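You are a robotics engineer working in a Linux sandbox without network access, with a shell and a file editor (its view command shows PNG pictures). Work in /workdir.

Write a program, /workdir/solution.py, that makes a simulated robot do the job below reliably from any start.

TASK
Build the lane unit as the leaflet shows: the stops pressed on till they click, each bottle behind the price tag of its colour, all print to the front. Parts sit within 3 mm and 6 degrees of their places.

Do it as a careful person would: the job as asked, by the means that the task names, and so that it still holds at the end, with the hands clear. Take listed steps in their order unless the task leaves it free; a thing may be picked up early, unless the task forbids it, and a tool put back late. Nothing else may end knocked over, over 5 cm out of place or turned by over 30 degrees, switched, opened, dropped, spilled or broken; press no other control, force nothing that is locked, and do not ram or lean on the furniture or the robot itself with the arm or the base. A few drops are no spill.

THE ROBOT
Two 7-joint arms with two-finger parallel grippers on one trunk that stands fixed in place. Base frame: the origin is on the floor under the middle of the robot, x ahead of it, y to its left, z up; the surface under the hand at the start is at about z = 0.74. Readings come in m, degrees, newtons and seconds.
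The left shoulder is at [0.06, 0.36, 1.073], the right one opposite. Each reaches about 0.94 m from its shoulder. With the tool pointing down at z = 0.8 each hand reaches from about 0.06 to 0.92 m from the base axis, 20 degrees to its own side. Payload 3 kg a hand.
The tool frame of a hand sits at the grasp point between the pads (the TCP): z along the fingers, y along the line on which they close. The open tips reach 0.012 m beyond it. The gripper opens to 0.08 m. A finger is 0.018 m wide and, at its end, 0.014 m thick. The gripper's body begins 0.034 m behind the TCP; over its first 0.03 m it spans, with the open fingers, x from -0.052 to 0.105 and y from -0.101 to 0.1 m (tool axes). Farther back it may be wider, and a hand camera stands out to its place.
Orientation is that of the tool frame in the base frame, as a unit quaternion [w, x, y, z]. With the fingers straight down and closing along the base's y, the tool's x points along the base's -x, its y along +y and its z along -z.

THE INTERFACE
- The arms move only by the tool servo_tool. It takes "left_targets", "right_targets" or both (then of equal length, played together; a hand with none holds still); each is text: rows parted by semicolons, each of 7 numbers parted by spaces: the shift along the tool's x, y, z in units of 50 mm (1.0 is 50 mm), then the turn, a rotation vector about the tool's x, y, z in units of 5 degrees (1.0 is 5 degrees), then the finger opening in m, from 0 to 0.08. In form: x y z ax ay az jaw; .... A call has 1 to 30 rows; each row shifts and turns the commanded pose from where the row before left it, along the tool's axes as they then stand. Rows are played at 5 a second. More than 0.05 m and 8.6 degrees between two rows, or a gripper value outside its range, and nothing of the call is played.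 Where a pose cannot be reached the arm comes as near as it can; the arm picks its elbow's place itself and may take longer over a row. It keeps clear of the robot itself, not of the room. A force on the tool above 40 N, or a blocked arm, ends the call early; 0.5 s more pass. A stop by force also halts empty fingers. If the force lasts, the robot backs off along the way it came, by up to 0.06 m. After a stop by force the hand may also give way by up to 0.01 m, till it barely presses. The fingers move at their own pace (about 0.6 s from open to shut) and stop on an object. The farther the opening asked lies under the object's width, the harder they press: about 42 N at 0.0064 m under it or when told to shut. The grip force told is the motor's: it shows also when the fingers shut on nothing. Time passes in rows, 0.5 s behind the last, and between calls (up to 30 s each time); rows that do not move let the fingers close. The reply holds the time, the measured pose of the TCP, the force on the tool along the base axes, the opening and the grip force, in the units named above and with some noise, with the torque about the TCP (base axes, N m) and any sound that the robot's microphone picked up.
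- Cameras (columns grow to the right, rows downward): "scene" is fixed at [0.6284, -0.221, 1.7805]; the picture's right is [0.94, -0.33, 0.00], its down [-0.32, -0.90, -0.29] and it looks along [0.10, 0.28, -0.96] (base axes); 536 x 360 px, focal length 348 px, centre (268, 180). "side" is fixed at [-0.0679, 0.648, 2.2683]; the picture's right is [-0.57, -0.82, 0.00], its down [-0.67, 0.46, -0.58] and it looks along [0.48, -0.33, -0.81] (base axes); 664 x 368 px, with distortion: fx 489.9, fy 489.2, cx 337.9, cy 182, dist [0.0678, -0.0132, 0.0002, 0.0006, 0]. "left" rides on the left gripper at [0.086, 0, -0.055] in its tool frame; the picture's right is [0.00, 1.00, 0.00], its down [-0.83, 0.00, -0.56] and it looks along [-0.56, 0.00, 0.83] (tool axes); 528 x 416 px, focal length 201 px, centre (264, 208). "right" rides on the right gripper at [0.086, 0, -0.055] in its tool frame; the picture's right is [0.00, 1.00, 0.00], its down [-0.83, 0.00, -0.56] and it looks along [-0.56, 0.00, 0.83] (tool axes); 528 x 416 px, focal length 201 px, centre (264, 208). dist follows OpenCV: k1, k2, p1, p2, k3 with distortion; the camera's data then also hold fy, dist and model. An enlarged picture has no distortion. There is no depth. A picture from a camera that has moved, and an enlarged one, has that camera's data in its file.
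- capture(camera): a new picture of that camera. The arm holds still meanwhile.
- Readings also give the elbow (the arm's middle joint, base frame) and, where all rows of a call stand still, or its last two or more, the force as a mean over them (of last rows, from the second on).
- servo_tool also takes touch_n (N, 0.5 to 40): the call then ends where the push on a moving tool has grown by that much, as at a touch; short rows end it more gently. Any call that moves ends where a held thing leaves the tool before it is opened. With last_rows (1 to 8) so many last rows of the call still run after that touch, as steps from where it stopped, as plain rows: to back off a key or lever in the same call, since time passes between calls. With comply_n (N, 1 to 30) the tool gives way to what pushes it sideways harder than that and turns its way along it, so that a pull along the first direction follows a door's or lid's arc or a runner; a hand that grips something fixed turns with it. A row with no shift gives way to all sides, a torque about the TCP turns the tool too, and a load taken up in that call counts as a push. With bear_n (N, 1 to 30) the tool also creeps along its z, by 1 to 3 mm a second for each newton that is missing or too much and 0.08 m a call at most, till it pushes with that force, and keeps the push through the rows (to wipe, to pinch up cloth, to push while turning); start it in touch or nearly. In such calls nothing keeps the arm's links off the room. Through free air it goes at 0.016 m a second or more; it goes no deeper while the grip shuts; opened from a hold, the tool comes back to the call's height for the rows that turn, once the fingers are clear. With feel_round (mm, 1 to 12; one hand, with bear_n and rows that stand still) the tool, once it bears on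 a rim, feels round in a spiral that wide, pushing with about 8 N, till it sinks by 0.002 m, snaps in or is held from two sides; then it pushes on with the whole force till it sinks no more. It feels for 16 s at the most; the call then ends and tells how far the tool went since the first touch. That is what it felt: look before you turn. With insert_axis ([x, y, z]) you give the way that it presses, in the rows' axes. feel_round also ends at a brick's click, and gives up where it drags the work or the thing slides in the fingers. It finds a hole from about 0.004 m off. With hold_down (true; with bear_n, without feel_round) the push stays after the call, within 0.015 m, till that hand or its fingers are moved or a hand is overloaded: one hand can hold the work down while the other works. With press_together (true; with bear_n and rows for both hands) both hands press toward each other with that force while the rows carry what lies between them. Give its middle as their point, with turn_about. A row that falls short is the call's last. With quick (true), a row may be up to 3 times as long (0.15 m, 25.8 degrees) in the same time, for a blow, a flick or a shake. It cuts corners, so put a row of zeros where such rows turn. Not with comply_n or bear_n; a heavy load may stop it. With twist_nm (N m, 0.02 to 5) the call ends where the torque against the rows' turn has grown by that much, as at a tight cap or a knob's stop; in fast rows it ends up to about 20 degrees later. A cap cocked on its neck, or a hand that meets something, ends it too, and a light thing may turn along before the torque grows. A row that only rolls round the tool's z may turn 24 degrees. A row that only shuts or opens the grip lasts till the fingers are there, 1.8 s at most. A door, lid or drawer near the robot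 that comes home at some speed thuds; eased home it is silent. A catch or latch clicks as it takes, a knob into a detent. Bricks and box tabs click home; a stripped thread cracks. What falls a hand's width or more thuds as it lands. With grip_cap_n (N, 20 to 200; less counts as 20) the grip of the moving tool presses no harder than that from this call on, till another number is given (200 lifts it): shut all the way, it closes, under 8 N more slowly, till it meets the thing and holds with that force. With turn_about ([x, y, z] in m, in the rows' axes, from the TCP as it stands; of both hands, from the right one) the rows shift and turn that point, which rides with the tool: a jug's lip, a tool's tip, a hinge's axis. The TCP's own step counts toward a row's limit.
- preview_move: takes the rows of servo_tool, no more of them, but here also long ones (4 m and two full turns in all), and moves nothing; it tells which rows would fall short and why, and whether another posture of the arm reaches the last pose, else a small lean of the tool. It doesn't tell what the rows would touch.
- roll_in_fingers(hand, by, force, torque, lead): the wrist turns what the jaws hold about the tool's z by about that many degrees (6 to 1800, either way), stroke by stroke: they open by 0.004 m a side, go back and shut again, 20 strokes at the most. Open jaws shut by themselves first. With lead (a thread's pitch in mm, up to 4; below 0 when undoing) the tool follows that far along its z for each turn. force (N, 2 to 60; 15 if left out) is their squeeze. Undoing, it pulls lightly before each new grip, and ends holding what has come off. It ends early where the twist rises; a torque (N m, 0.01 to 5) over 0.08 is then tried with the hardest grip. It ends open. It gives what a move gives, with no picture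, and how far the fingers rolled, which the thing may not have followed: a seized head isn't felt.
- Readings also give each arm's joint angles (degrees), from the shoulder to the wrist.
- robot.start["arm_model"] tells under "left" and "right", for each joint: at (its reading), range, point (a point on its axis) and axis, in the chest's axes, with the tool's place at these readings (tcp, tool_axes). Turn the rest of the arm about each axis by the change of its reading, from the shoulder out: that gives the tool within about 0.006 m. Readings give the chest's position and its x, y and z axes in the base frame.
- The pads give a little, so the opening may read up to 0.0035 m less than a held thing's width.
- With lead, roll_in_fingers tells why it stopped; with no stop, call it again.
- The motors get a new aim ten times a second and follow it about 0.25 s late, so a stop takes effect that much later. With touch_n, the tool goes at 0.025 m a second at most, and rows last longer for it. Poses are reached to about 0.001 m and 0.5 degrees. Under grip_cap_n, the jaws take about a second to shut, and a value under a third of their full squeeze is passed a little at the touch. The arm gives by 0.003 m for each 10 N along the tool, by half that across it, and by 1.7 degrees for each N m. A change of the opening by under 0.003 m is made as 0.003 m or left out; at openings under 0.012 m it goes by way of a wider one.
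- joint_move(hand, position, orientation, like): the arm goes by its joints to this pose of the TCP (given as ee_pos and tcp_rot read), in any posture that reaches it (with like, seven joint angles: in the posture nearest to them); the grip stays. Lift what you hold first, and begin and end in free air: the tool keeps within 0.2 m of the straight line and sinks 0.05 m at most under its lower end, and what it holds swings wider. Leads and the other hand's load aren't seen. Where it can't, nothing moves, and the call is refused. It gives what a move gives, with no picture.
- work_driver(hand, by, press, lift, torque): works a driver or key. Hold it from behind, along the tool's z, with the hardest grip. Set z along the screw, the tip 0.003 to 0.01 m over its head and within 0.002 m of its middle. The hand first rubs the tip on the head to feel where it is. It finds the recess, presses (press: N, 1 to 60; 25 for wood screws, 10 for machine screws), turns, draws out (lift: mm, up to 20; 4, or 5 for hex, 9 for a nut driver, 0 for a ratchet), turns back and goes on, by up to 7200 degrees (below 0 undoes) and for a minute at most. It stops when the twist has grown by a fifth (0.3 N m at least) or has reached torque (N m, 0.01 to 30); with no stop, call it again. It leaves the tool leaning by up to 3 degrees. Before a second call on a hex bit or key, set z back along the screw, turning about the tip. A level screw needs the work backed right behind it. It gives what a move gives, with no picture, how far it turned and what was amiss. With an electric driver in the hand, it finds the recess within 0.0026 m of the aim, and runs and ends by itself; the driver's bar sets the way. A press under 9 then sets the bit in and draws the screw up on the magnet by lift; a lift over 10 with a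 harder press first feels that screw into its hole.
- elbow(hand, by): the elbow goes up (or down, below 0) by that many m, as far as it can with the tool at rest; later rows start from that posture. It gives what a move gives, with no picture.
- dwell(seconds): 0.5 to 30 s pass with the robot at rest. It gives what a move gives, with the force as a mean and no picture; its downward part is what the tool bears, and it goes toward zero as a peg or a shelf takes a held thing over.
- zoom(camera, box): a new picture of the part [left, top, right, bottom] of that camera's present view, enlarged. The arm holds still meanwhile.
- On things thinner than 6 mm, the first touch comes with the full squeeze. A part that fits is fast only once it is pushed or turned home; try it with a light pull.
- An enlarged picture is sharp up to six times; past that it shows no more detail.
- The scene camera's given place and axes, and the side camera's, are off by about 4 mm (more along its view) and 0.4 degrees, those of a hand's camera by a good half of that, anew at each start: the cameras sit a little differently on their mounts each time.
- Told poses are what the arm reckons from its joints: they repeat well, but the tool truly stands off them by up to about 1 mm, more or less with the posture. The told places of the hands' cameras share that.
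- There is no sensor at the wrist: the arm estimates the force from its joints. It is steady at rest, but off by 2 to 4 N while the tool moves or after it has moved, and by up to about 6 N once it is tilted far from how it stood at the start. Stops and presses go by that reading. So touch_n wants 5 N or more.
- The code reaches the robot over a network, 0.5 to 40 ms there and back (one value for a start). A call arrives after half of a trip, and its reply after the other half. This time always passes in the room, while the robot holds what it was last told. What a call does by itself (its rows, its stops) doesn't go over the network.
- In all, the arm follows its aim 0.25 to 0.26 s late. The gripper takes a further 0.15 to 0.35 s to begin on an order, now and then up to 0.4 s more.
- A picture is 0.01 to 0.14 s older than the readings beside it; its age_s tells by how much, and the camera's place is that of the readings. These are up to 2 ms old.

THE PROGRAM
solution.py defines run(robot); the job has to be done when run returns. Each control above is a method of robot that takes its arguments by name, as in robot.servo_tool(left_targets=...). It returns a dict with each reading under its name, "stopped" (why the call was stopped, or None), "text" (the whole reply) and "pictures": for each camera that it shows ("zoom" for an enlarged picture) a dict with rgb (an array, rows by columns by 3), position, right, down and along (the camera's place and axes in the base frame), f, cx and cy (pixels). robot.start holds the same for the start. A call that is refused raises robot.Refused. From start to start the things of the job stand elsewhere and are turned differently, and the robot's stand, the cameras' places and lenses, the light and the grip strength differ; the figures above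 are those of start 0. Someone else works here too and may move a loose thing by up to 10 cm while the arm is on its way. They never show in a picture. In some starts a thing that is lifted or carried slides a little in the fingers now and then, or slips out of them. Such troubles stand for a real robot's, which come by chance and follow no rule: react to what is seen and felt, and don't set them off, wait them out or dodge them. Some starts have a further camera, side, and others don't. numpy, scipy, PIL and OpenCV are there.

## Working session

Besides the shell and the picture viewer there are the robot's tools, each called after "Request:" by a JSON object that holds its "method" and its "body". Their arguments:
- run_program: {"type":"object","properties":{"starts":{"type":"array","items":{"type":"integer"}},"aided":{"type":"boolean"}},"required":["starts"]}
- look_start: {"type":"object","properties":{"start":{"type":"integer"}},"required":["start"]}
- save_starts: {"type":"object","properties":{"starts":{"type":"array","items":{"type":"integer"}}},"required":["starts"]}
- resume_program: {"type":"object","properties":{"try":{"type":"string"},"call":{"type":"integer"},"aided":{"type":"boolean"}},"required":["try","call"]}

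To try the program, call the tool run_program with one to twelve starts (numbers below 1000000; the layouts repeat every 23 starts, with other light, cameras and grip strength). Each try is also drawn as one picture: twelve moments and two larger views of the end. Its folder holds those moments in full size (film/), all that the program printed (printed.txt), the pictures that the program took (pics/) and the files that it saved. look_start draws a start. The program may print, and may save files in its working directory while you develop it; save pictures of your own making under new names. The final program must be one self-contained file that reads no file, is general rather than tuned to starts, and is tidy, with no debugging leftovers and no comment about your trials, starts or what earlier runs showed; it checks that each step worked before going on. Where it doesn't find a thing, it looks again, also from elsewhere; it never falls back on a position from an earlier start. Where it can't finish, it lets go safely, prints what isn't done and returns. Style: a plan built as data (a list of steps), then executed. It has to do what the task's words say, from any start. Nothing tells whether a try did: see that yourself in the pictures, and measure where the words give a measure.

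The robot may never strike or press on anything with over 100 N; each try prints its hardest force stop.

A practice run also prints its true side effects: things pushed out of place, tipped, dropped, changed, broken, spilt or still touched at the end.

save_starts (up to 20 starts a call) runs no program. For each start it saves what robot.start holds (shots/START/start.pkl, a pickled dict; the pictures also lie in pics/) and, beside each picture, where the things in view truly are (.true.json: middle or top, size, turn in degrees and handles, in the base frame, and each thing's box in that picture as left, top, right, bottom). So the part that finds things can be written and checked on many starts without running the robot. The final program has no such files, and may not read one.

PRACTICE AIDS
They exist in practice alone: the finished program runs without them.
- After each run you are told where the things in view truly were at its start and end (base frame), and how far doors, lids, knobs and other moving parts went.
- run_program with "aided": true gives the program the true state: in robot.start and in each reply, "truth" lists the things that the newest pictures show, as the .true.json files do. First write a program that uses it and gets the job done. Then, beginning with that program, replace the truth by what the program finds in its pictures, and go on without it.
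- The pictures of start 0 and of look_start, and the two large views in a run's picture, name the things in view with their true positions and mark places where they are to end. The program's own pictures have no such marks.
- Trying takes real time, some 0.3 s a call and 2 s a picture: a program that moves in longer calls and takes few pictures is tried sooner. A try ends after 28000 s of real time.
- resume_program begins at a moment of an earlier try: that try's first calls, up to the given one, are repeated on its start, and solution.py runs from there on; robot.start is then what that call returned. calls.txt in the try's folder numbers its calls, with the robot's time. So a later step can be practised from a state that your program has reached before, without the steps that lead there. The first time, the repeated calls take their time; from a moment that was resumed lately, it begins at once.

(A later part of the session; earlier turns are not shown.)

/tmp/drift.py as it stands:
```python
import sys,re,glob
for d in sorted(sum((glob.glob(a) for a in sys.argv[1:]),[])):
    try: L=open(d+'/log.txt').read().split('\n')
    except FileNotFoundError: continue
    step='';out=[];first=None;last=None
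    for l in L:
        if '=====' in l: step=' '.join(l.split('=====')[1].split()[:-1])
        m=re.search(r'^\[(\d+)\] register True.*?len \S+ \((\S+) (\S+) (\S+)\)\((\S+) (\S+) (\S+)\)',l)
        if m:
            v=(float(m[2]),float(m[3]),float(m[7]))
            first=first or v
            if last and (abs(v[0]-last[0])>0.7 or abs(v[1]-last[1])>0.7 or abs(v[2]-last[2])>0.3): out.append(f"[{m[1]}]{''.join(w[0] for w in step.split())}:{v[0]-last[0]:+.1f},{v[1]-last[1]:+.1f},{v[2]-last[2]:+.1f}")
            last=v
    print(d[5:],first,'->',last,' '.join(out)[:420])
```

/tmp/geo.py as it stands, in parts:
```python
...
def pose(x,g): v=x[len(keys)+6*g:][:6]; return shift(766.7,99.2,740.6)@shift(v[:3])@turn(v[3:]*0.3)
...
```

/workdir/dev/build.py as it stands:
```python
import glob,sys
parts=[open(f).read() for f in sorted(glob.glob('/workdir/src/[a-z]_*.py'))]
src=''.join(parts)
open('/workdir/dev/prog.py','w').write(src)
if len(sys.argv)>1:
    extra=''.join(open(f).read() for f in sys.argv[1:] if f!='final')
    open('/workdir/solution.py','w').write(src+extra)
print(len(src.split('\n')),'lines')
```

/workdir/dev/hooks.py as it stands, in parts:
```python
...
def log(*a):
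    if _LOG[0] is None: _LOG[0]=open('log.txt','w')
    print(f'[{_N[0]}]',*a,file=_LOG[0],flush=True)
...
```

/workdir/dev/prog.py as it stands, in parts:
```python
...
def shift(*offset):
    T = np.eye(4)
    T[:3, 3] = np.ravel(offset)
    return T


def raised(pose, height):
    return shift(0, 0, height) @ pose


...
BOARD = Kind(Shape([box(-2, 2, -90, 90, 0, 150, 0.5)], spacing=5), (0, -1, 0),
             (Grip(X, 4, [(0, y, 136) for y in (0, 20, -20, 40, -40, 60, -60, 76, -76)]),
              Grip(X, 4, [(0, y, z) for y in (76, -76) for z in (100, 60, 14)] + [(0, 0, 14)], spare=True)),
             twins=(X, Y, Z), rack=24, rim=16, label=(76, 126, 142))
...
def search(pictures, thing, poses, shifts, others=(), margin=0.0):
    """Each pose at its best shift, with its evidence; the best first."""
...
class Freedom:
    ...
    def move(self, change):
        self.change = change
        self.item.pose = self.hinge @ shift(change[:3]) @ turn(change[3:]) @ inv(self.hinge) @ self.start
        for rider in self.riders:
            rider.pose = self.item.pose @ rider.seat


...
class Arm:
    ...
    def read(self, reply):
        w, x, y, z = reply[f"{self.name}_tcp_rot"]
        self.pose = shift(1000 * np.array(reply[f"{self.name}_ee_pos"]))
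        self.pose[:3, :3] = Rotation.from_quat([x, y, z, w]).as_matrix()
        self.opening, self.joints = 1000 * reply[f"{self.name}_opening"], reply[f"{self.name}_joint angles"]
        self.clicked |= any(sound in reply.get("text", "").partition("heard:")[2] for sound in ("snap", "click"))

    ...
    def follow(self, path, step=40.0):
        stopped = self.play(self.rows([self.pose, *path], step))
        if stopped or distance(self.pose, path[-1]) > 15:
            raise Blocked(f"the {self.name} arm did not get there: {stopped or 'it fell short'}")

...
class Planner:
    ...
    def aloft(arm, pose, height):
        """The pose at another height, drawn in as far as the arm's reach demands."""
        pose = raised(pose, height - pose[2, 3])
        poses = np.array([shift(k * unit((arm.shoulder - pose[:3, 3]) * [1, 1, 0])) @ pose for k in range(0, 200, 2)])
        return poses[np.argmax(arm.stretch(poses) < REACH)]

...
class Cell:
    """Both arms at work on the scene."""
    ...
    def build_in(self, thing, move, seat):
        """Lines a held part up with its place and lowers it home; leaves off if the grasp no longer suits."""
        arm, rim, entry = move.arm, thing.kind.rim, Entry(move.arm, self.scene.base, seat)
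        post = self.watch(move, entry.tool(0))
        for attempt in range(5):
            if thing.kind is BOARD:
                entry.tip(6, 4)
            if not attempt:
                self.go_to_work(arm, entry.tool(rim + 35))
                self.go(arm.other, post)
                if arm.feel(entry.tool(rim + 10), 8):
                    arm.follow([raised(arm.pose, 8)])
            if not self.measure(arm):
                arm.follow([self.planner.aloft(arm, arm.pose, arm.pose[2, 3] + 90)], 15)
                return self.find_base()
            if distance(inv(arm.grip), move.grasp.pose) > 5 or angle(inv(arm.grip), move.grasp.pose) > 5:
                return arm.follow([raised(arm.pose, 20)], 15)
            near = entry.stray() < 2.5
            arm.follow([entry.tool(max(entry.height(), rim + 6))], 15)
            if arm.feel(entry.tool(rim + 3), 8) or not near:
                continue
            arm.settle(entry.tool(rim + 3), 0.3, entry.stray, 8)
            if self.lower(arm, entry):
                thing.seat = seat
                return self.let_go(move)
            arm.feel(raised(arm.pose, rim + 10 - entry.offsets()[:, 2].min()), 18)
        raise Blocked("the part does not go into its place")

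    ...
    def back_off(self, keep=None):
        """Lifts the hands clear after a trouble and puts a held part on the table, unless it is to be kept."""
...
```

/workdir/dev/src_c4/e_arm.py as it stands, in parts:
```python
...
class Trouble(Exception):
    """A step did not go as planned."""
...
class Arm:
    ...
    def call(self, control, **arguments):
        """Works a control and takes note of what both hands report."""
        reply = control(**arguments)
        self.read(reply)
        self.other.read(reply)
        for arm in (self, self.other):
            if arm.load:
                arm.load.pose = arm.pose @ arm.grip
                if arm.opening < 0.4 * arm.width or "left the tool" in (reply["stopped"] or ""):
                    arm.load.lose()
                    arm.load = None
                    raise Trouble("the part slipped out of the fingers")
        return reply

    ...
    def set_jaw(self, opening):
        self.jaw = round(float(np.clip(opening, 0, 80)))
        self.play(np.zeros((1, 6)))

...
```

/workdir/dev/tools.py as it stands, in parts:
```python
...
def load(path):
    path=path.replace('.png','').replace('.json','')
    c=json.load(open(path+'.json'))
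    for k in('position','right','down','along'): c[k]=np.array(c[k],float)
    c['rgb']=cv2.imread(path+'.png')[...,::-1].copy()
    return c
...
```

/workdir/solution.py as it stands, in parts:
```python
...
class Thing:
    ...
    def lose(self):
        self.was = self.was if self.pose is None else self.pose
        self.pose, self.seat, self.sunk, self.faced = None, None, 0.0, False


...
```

```bash
cd /workdir && python3 - <<'E'
p='src/g_cell.py'; s=open(p).read()
a='''                return arm.follow([raised(arm.pose, 20)], 15)
'''
b='''                return arm.follow([self.planner.aloft(arm, arm.pose, arm.pose[2, 3] + max(20, 75 - rim))], 15)
'''
assert s.count(a)==1; s=s.replace(a,b)
a='''lowers it home; leaves off if the grasp no longer suits."""'''
b='''lowers it home; lifts it clear if the grasp no longer suits."""'''
assert s.count(a)==1; s=s.replace(a,b)
open(p,'w').write(s)
E
cat > dev/regrasp.py <<'E'

_ONCE=set(); _bi=Cell.build_in
def _build_in(s,thing,move,seat):
    if thing in _ONCE: return _bi(s,thing,move,seat)
    _ONCE.add(thing); log('FORCED LEAVE-OFF')
    _bi(s,thing,replace(move,grasp=replace(move.grasp,pose=shift(0,0,12)@move.grasp.pose)),seat)
    if thing.kind is not BOARD: s.back_off()
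Cell.build_in=_build_in
E
python3 dev/build.py dev/hooks.py dev/regrasp.py && awk 'length>120' dev/prog.py | wc -l && python3 -c "
import solution as s, dataclasses; print(dataclasses.is_dataclass(s.Grasp))"
```

```text
2170 lines
0
True
```

Request:
{"method": "run_program", "body": {"starts": [176,167,178]}}

```text
start 176: the program ran to its end; ended at 1636 s after 1134 calls; force stops 0; side effects: none; picture: runs/046_start176/film.png
truly, at the start (base frame, m): lane divider middle [0.665, 0.337, 0.77], turned -90.0 degrees; lane divider middle [0.665, 0.292, 0.77], turned -90.0 degrees; lane divider middle [0.665, 0.247, 0.77], turned -90.0 degrees; lane divider middle [0.665, 0.202, 0.77], turned -90.0 degrees; front fence middle [0.802, 0.28, 0.764], turned -90.0 degrees; back board middle [0.868, 0.28, 0.821], turned -90.0 degrees; price tag middle [0.745, -0.36, 0.763], turned -90.0 degrees; small shampoo bottle middle [0.931, -0.266, 0.791], turned -69.0 degrees; price tag middle [0.745, -0.21, 0.763], turned -90.0 degrees; small conditioner bottle middle [0.955, -0.354, 0.791], turned -52.0 degrees; price tag middle [0.745, -0.285, 0.763], turned -90.0 degrees; small conditioner bottle middle [0.814, -0.226, 0.791], turned -85.0 degrees; lane stop middle [0.616, -0.161, 0.77], turned -94.0 degrees; lane stop middle [0.679, -0.225, 0.77], turned -63.0 degrees; lane stop middle [0.598, -0.241, 0.755], turned -148.0 degrees; lane unit base middle [0.765, 0.0, 0.755], turned -90.0 degrees
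truly, at the end (base frame, m): lane divider middle [0.778, 0.083, 0.778], turned -90.0 degrees; lane divider middle [0.777, -0.085, 0.778], turned -90.0 degrees; lane divider middle [0.778, 0.027, 0.778], turned -90.0 degrees; lane divider middle [0.778, -0.029, 0.778], turned -90.0 degrees; front fence middle [0.723, -0.001, 0.772], turned -90.0 degrees; back board middle [0.832, -0.002, 0.829], turned -90.0 degrees; price tag middle [0.698, 0.055, 0.771], turned -90.0 degrees; small shampoo bottle middle [0.743, 0.055, 0.805], turned -90.0 degrees; price tag middle [0.697, -0.001, 0.771], turned -90.0 degrees; small conditioner bottle middle [0.743, 0.0, 0.805], turned -89.0 degrees; price tag middle [0.697, -0.056, 0.771], turned -90.0 degrees; small conditioner bottle middle [0.744, -0.057, 0.805], turned -91.0 degrees; lane stop middle [0.773, -0.001, 0.784], turned -91.0 degrees; lane stop middle [0.773, -0.057, 0.784], turned -91.0 degrees; lane stop middle [0.773, 0.055, 0.784], turned -89.0 degrees
yellow bottle: the part slipped out of the fingers
yellow bottle: the part slipped out of the fingers
yellow bottle: the part slipped out of the fingers
The lane unit is built.

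start 167: the program ran to its end; ended at 1788 s after 1217 calls; force stops 1, the hardest at 40 N; side effects: none; picture: runs/046_start167/film.png
truly, at the start (base frame, m): lane divider middle [0.665, 0.287, 0.77], turned -90.0 degrees; lane divider middle [0.665, 0.242, 0.77], turned -90.0 degrees; lane divider middle [0.665, 0.197, 0.77], turned -90.0 degrees; lane divider middle [0.665, 0.152, 0.77], turned -90.0 degrees; front fence middle [0.802, 0.23, 0.764], turned -90.0 degrees; back board middle [0.868, 0.23, 0.821], turned -90.0 degrees; price tag middle [0.745, -0.41, 0.763], turned -90.0 degrees; small shampoo bottle middle [0.955, -0.316, 0.791], turned -59.0 degrees; price tag middle [0.745, -0.26, 0.763], turned -90.0 degrees; small conditioner bottle middle [0.791, -0.467, 0.791], turned -123.0 degrees; price tag middle [0.745, -0.335, 0.763], turned -90.0 degrees; small conditioner bottle middle [0.947, -0.23, 0.791], turned -79.0 degrees; lane stop middle [0.631, -0.188, 0.755], turned 160.0 degrees; lane stop middle [0.609, -0.29, 0.77], turned -64.0 degrees; lane stop middle [0.655, -0.398, 0.77], turned -60.0 degrees; lane unit base middle [0.765, -0.05, 0.755], turned -90.0 degrees
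truly, at the end (base frame, m): lane divider middle [0.778, -0.078, 0.778], turned -90.0 degrees; lane divider middle [0.778, 0.034, 0.778], turned -90.0 degrees; lane divider middle [0.778, -0.134, 0.778], turned -90.0 degrees; lane divider middle [0.778, -0.022, 0.778], turned -90.0 degrees; front fence middle [0.723, -0.05, 0.772], turned -90.0 degrees; back board middle [0.832, -0.051, 0.829], turned -90.0 degrees; price tag middle [0.698, 0.006, 0.771], turned -90.0 degrees; small shampoo bottle middle [0.744, 0.006, 0.805], turned -91.0 degrees; price tag middle [0.697, -0.05, 0.771], turned -90.0 degrees; small conditioner bottle middle [0.743, -0.049, 0.805], turned -90.0 degrees; price tag middle [0.697, -0.106, 0.771], turned -90.0 degrees; small conditioner bottle middle [0.742, -0.107, 0.805], turned -92.0 degrees; lane stop middle [0.773, -0.05, 0.784], turned -90.0 degrees; lane stop middle [0.773, -0.106, 0.784], turned -90.0 degrees; lane stop middle [0.773, 0.006, 0.784], turned -90.0 degrees
green tag: the part slipped out of the fingers
green tag: the part is nowhere to be seen
yellow tag: the fingers do not get hold of the part
green tag: no grasp suits the part
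The lane unit is built.

start 178: the program ran to its end; ended at 1403 s after 967 calls; force stops 0; side effects: none; picture: runs/046_start178/film.png
truly, at the start (base frame, m): lane divider middle [0.665, 0.437, 0.77], turned -90.0 degrees; lane divider middle [0.665, 0.392, 0.77], turned -90.0 degrees; lane divider middle [0.665, 0.347, 0.77], turned -90.0 degrees; lane divider middle [0.665, 0.302, 0.77], turned -90.0 degrees; front fence middle [0.802, 0.38, 0.764], turned -90.0 degrees; back board middle [0.868, 0.38, 0.821], turned -90.0 degrees; price tag middle [0.745, -0.26, 0.763], turned -90.0 degrees; small shampoo bottle middle [0.923, -0.149, 0.791], turned -60.0 degrees; price tag middle [0.745, -0.11, 0.763], turned -90.0 degrees; small conditioner bottle middle [0.848, -0.307, 0.791], turned -78.0 degrees; price tag middle [0.745, -0.185, 0.763], turned -90.0 degrees; small conditioner bottle middle [0.816, -0.134, 0.791], turned 18.0 degrees; lane stop middle [0.587, 0.008, 0.77], turned -107.0 degrees; lane stop middle [0.679, -0.07, 0.77], turned -126.0 degrees; lane stop middle [0.619, -0.206, 0.77], turned -91.0 degrees; lane unit base middle [0.765, 0.1, 0.755], turned -90.0 degrees
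truly, at the end (base frame, m): lane divider middle [0.778, 0.016, 0.778], turned -90.0 degrees; lane divider middle [0.778, 0.127, 0.778], turned -90.0 degrees; lane divider middle [0.778, 0.183, 0.778], turned -90.0 degrees; lane divider middle [0.778, 0.072, 0.778], turned -90.0 degrees; front fence middle [0.724, 0.099, 0.772], turned -90.0 degrees; back board middle [0.833, 0.1, 0.829], turned -90.0 degrees; price tag middle [0.698, 0.156, 0.771], turned -90.0 degrees; small shampoo bottle middle [0.743, 0.155, 0.805], turned -90.0 degrees; price tag middle [0.698, 0.099, 0.771], turned -91.0 degrees; small conditioner bottle middle [0.744, 0.1, 0.805], turned -89.0 degrees; price tag middle [0.698, 0.044, 0.771], turned -90.0 degrees; small conditioner bottle middle [0.744, 0.043, 0.805], turned -89.0 degrees; lane stop middle [0.774, 0.156, 0.784], turned -90.0 degrees; lane stop middle [0.774, 0.044, 0.784], turned -90.0 degrees; lane stop middle [0.774, 0.1, 0.784], turned -90.0 degrees
The lane unit is built.
```

```bash
cd /workdir && python3 dev/build.py final && cp solution.py dev/final_v3.py && python3 /tmp/drift.py 'runs/046_*' | cut -c1-70; grep -c "FORCED" runs/046_*/log.txt; grep -h "TROUBLE" runs/046_*/log.txt
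```

```text
2170 lines
046_start167 (764.4, -49.7, 0.1) -> (764.0, -50.9, -0.2) [821]gt:+0.0,
046_start176 (764.4, 0.3, 0.1) -> (763.3, -1.2, -0.0) [428]rd:-0.4,-0.
046_start178 (764.8, 99.8, -0.0) -> (765.7, 99.1, -0.1) [406]ot:-0.1,-
runs/046_start167/log.txt:15
runs/046_start176/log.txt:15
runs/046_start178/log.txt:15
[498] TROUBLE the part slipped out of the fingers
[556] TROUBLE the part is nowhere to be seen
[603] TROUBLE the fingers do not get hold of the part
[609] TROUBLE no grasp suits the part
[873] TROUBLE the part slipped out of the fingers
[902] TROUBLE the part slipped out of the fingers
[923] TROUBLE the part slipped out of the fingers
```

```bash
cd /workdir && n=$(grep -n "stopped" runs/046_start167/log.txt | grep -v "TOUCH\|it sank\|left the tool" | cut -d: -f1 | head -1); grep "stopped" runs/046_start167/log.txt | grep -v "TOUCH\|it sank" | cut -c1-220; echo; sed -n "$((n-6)),$((n+2))p" runs/046_start167/log.txt | sed -E "s/ j \([^)]*\)//; s/\{'touch_n': ([0-9]+)\}/T\1/" | cut -c1-170; echo; awk -F'[][]' '$2>=498 && $2<=660' runs/046_start167/log.txt | grep -E "find|ROUTE|TROUBLE" | cut -c1-120 | head -24
```

```text
[497]     r t=681.7 1  (744.2 -409.5 774.5) F (-1.3 -0.2 -1.2) op 43.7 j (-28 51 26) stops so far: 1, the hardest at 40 N | stopped in row 1 (right hand): the force on the tool passed its limit at 40 N (the readings are 
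[498]     r t=682.5 6 {'touch_n': 18} (744.2 -409.2 783.4) F (-0.5 -0.7 0.6) op 43.3 j (-28 50 26) stops so far: 1, the hardest at 40 N | stopped in row 2 (right hand): the held thing left the tool

[491]     r t=675.6 4  (745.1 -409.1 819.0) F (-0.3 -0.2 0.4) op 64.0 
[492]     r t=676.3 1  (744.3 -409.3 818.9) F (0.0 0.1 0.1) op 64.0 
[493]     r t=678.7 9 T7 (743.1 -409.9 774.0) F (-0.9 0.1 0.6) op 64.0 
[494]     r t=679.4 1  (743.1 -409.8 774.1) F (-0.8 0.1 0.4) op 64.0 
[495]     r t=680.1 1  (743.8 -409.5 773.2) F (-1.3 0.7 1.2) op 64.0 
[496]     r t=680.8 1  (744.5 -409.0 774.2) F (-2.6 -0.4 0.4) op 64.0 
[497]     r t=681.7 1  (744.2 -409.5 774.5) F (-1.3 -0.2 -1.2) op 43.7 stops so far: 1, the hardest at 40 N | stopped in row 1 (right hand): the force on the tool passed 
[498]     r t=682.5 6 T18 (744.2 -409.2 783.4) F (-0.5 -0.7 0.6) op 43.3 stops so far: 1, the hardest at 40 N | stopped in row 2 (right hand): the held thing left the too
[498] TROUBLE the part slipped out of the fingers

[498] TROUBLE the part slipped out of the fingers
[508] find tag/green sup 0.55 e 0.50 len 7.2 (829.7 -460.6 790.9)(-35.4 11.3 129.7) UNFACED ODD 11s 
[517] find tag/green LOST None UNFACED  1s 
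[523] find tag/green LOST None UNFACED  14s 
[529] find tag/green LOST None UNFACED  13s 
[535] find tag/green sup 0.38 e 0.15 len 3.6 (1023.7 -300.9 743.5)(8.8 -89.7 8.8) UNFACED  12s 
[538] find tag/green LOST None UNFACED  3s 
[544] find tag/green sup 0.71 e 0.53 len 5.2 (935.9 -433.2 740.0)(0.0 -0.0 165.8) UNFACED  16s 
[547] find tag/green LOST None UNFACED  0s 
[553] find tag/green sup 0.25 e 0.18 len 13.1 (1010.3 -424.0 759.8)(146.9 23.5 -82.1)  ODD 13s 
[556] find tag/green LOST None UNFACED  0s 
[556] TROUBLE the part is nowhere to be seen
[565] find tag/green sup 0.55 e 0.50 len 7.2 (834.7 -465.7 784.1)(-33.6 10.4 129.7) UNFACED ODD 9s 
[574] find tag/green LOST None UNFACED  0s 
[580] find tag/green LOST None UNFACED  12s 
[586] find tag/green LOST None UNFACED  13s 
[592] find tag/green sup 0.45 e 0.24 len 3.9 (1033.8 -298.2 743.5)(8.8 -89.7 8.8) UNFACED  10s 
[595] find tag/green sup 0.75 e 0.77 len 2.9 (1012.4 -269.9 762.0)(-54.5 -88.5 88.5) UNFACED  3s 
[595] ROUTE tag/yellow right 3 (0 0 32) w7 lean0 r610 q(0 53 -81) -> lean0 r626 q(0 56 -64) final 0s
[603] TROUBLE the fingers do not get hold of the part
[604] ROUTE tag/green NONE 1s
[609] TROUBLE no grasp suits the part
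[657] find bottle/green sup 0.60 e 0.61 len 20.0 (953.9 -316.3 740.0)(-0.0 0.0 31.3)   9s 
```

```bash
cd /workdir && grep "^\[497\]" runs/046_start167/log.txt | cut -c125-520; awk -F'[][]' '$2>=498 && $2<=612' runs/046_start167/log.txt | grep "     r t=" | sed -E 's/^\[([0-9]+)\].*\(([0-9.]+) (-?[0-9.]+) ([0-9.]+)\) F.* op ([0-9.]+).*/\1:z\4:op\5/' | tr '\n' ' ' | cut -c1-900; echo; awk -F'[][]' '$2>=603 && $2<=830' runs/046_start167/log.txt | grep -E "find tag|ROUTE tag|check tag" | cut -c1-110 | head -12; echo; echo "other 'left the tool' events: opening then / in that hand's next two moves"; python3 - <<'E'
import glob,re
out=[]
for f in sorted(glob.glob('/workdir/runs/0[2-4]*/log.txt')):
    L=open(f).read().split('\n')
    for i,l in enumerate(L):
        if 'left the tool' in l:
            m=re.search(r'\]\s+([lr]) t=.* op (\S+)',l)
            if not m: continue
            nx=[re.search(r' op (\S+)',x)[1] for x in L[i+1:i+60] if re.search(r'\]\s+'+m[1]+' t=',x)][:2]
            out.append(m[2]+'>'+'>'.join(nx))
print(len(out),' '.join(out[-60:]))
E
grep -l "passed its limit" runs/0[3-4]*/log.txt
```

```text
stopped in row 1 (right hand): the force on the tool passed its limit at 40 N (the readings are from after the stop)
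498:z783.4:op43.3 499:z843.5:op42.9 501:z950.2:op42.9 504:z949.9:op42.9 507:z950.5:op42.9 510:z995.5:op42.9 513:z995.8:op42.9 516:z996.8:op42.9 522:z1016.0:op42.9 528:z1016.0:op42.9 534:z1015.9:op42.9 537:z961.8:op42.9 543:z1015.4:op42.9 546:z1013.3:op42.9 552:z1015.5:op42.9 555:z969.0:op42.9 558:z950.6:op42.9 561:z950.1:op42.9 564:z949.9:op42.9 567:z989.5:op42.9 570:z990.6:op42.9 573:z989.3:op42.9 579:z1015.0:op42.9 585:z1015.2:op42.9 591:z1015.9:op42.9 594:z960.8:op42.9 599:z870.1:op42.9 601:z823.5:op42.9 602:z815.1:op42.9 603:z822.7:op42.9 604:z883.0:op42.9 608:z874.8:op58.1 

[604] ROUTE tag/green NONE 1s
[663] find tag/green LOST None UNFACED  0s 
[669] find tag/green sup 0.40 e 0.54 len 12.6 (785.1 -318.8 749.1)(109.4 43.9 -131.3) UNFACED ODD 12s 
[678] find tag/green sup 0.81 e 0.70 len 29.4 (773.7 -343.4 749.0)(-66.3 76.6 93.5)  ODD 11s 
[678] ROUTE tag/yellow right 8 (0 0 32) w7 lean10 r607 q(13 52 88) -> lean10 r613 q(12 50 106) final 1s
[683] check tag/yellow sup 0.93 e 0.90 len 3.4 moved (0.3 0.9 -0.0)(0.0 -0.0 0.1) 
[702] ROUTE tag/yellow right 6 (0 0 32) w7 lean10 r600 q(-0 62 -0) -> lean10 r613 q(12 50 106) final 1s
[707] check tag/yellow sup 0.94 e 0.94 len 5.9 moved (0.4 0.4 -0.0)(-0.0 -0.0 -0.1) 
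[739] ROUTE tag/green right 122 (-10 3 17) w34 lean6 r650 q(3 63 -11) -> lean82 r542 q(88 81 -27) PASS (0 0 28
[742] check tag/green sup 0.82 e 0.88 len 10.1 moved (-3.1 1.0 0.2)(-0.0 0.8 0.9) 
[763] ROUTE tag/green left 31 (-0 0 28) w44 - -> lean45 r560 q(-65 50 54) via 2s
[768] ROUTE tag/green left 2 (0 0 32) w7 lean0 r586 q(0 49 23) -> lean0 r646 q(-0 59 -61) final 0s

other 'left the tool' events: opening then / in that hand's next two moves
54 0.0>0.0>0.0 0.0>0.0>0.0 0.0>0.0>0.0 0.0>0.0>0.0 0.0>0.0>0.0 23.9>0.0>0.0 0.0>0.0>0.0 0.0>0.0>0.0 0.0>0.0>0.0 0.0>0.0>0.0 0.0>0.0>0.0 0.0>0.0>0.0 34.0>0.0>0.0 0.8>0.0>0.0 0.0>0.0>0.0 0.0>0.0>0.0 0.0>0.0>0.0 0.0>0.0>0.0 0.0>0.0>0.0 19.1>0.0>0.0 0.0>0.0>0.0 0.0>0.0>0.0 0.0>0.0>0.0 0.0>0.0>0.0 0.0>0.0>0.0 0.0>0.0>0.0 34.1>0.0>0.0 0.0>0.0>0.0 0.0>9.9>9.9 23.2>0.0>0.0 0.0>0.0>0.0 0.0>0.0>0.0 0.0>0.0>0.0 33.8>0.0>0.0 0.0>0.0>0.0 0.0>0.0>0.0 0.0>0.0>0.0 0.0>0.0>0.0 0.0>0.0>0.0 0.0>0.0>0.0 0.0>0.0>0.0 0.0>0.0>0.0 0.0>0.0>0.0 0.0>0.0>0.0 0.0>0.0>0.0 0.0>0.0>0.0 0.0>0.0>0.0 0.0>0.0>0.0 0.0>0.0>0.0 0.0>0.0>0.0 43.3>42.9>42.9 0.0>0.0>0.0 26.3>0.0>0.0 24.8>0.0>0.0
runs/046_start167/log.txt
```

```bash
cd /workdir && python3 - <<'E'
p='src/e_arm.py'; s=open(p).read()
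a='''                if arm.opening < 0.4 * arm.width or "left the tool" in (reply["stopped"] or ""):
                    arm.load.lose()
                    arm.load = None
                    raise Trouble("the part slipped out of the fingers")
'''
b='''                if arm.opening < 0.4 * arm.width:
                    arm.load.lose()
                    arm.load = None
                    raise Trouble("the part slipped out of the fingers")
                if "left the tool" in (reply["stopped"] or ""):
                    arm.set_jaw(0)       # the opening then tells whether the part is really gone
'''
assert s.count(a)==1; open(p,'w').write(s.replace(a,b))
E
python3 dev/build.py final && cp solution.py dev/final_v3.py && awk 'length>120' solution.py | wc -l && python3 -c "import solution" && diff dev/final_v2.py solution.py | grep -c "^>"
```

```text
2172 lines
0
11
```

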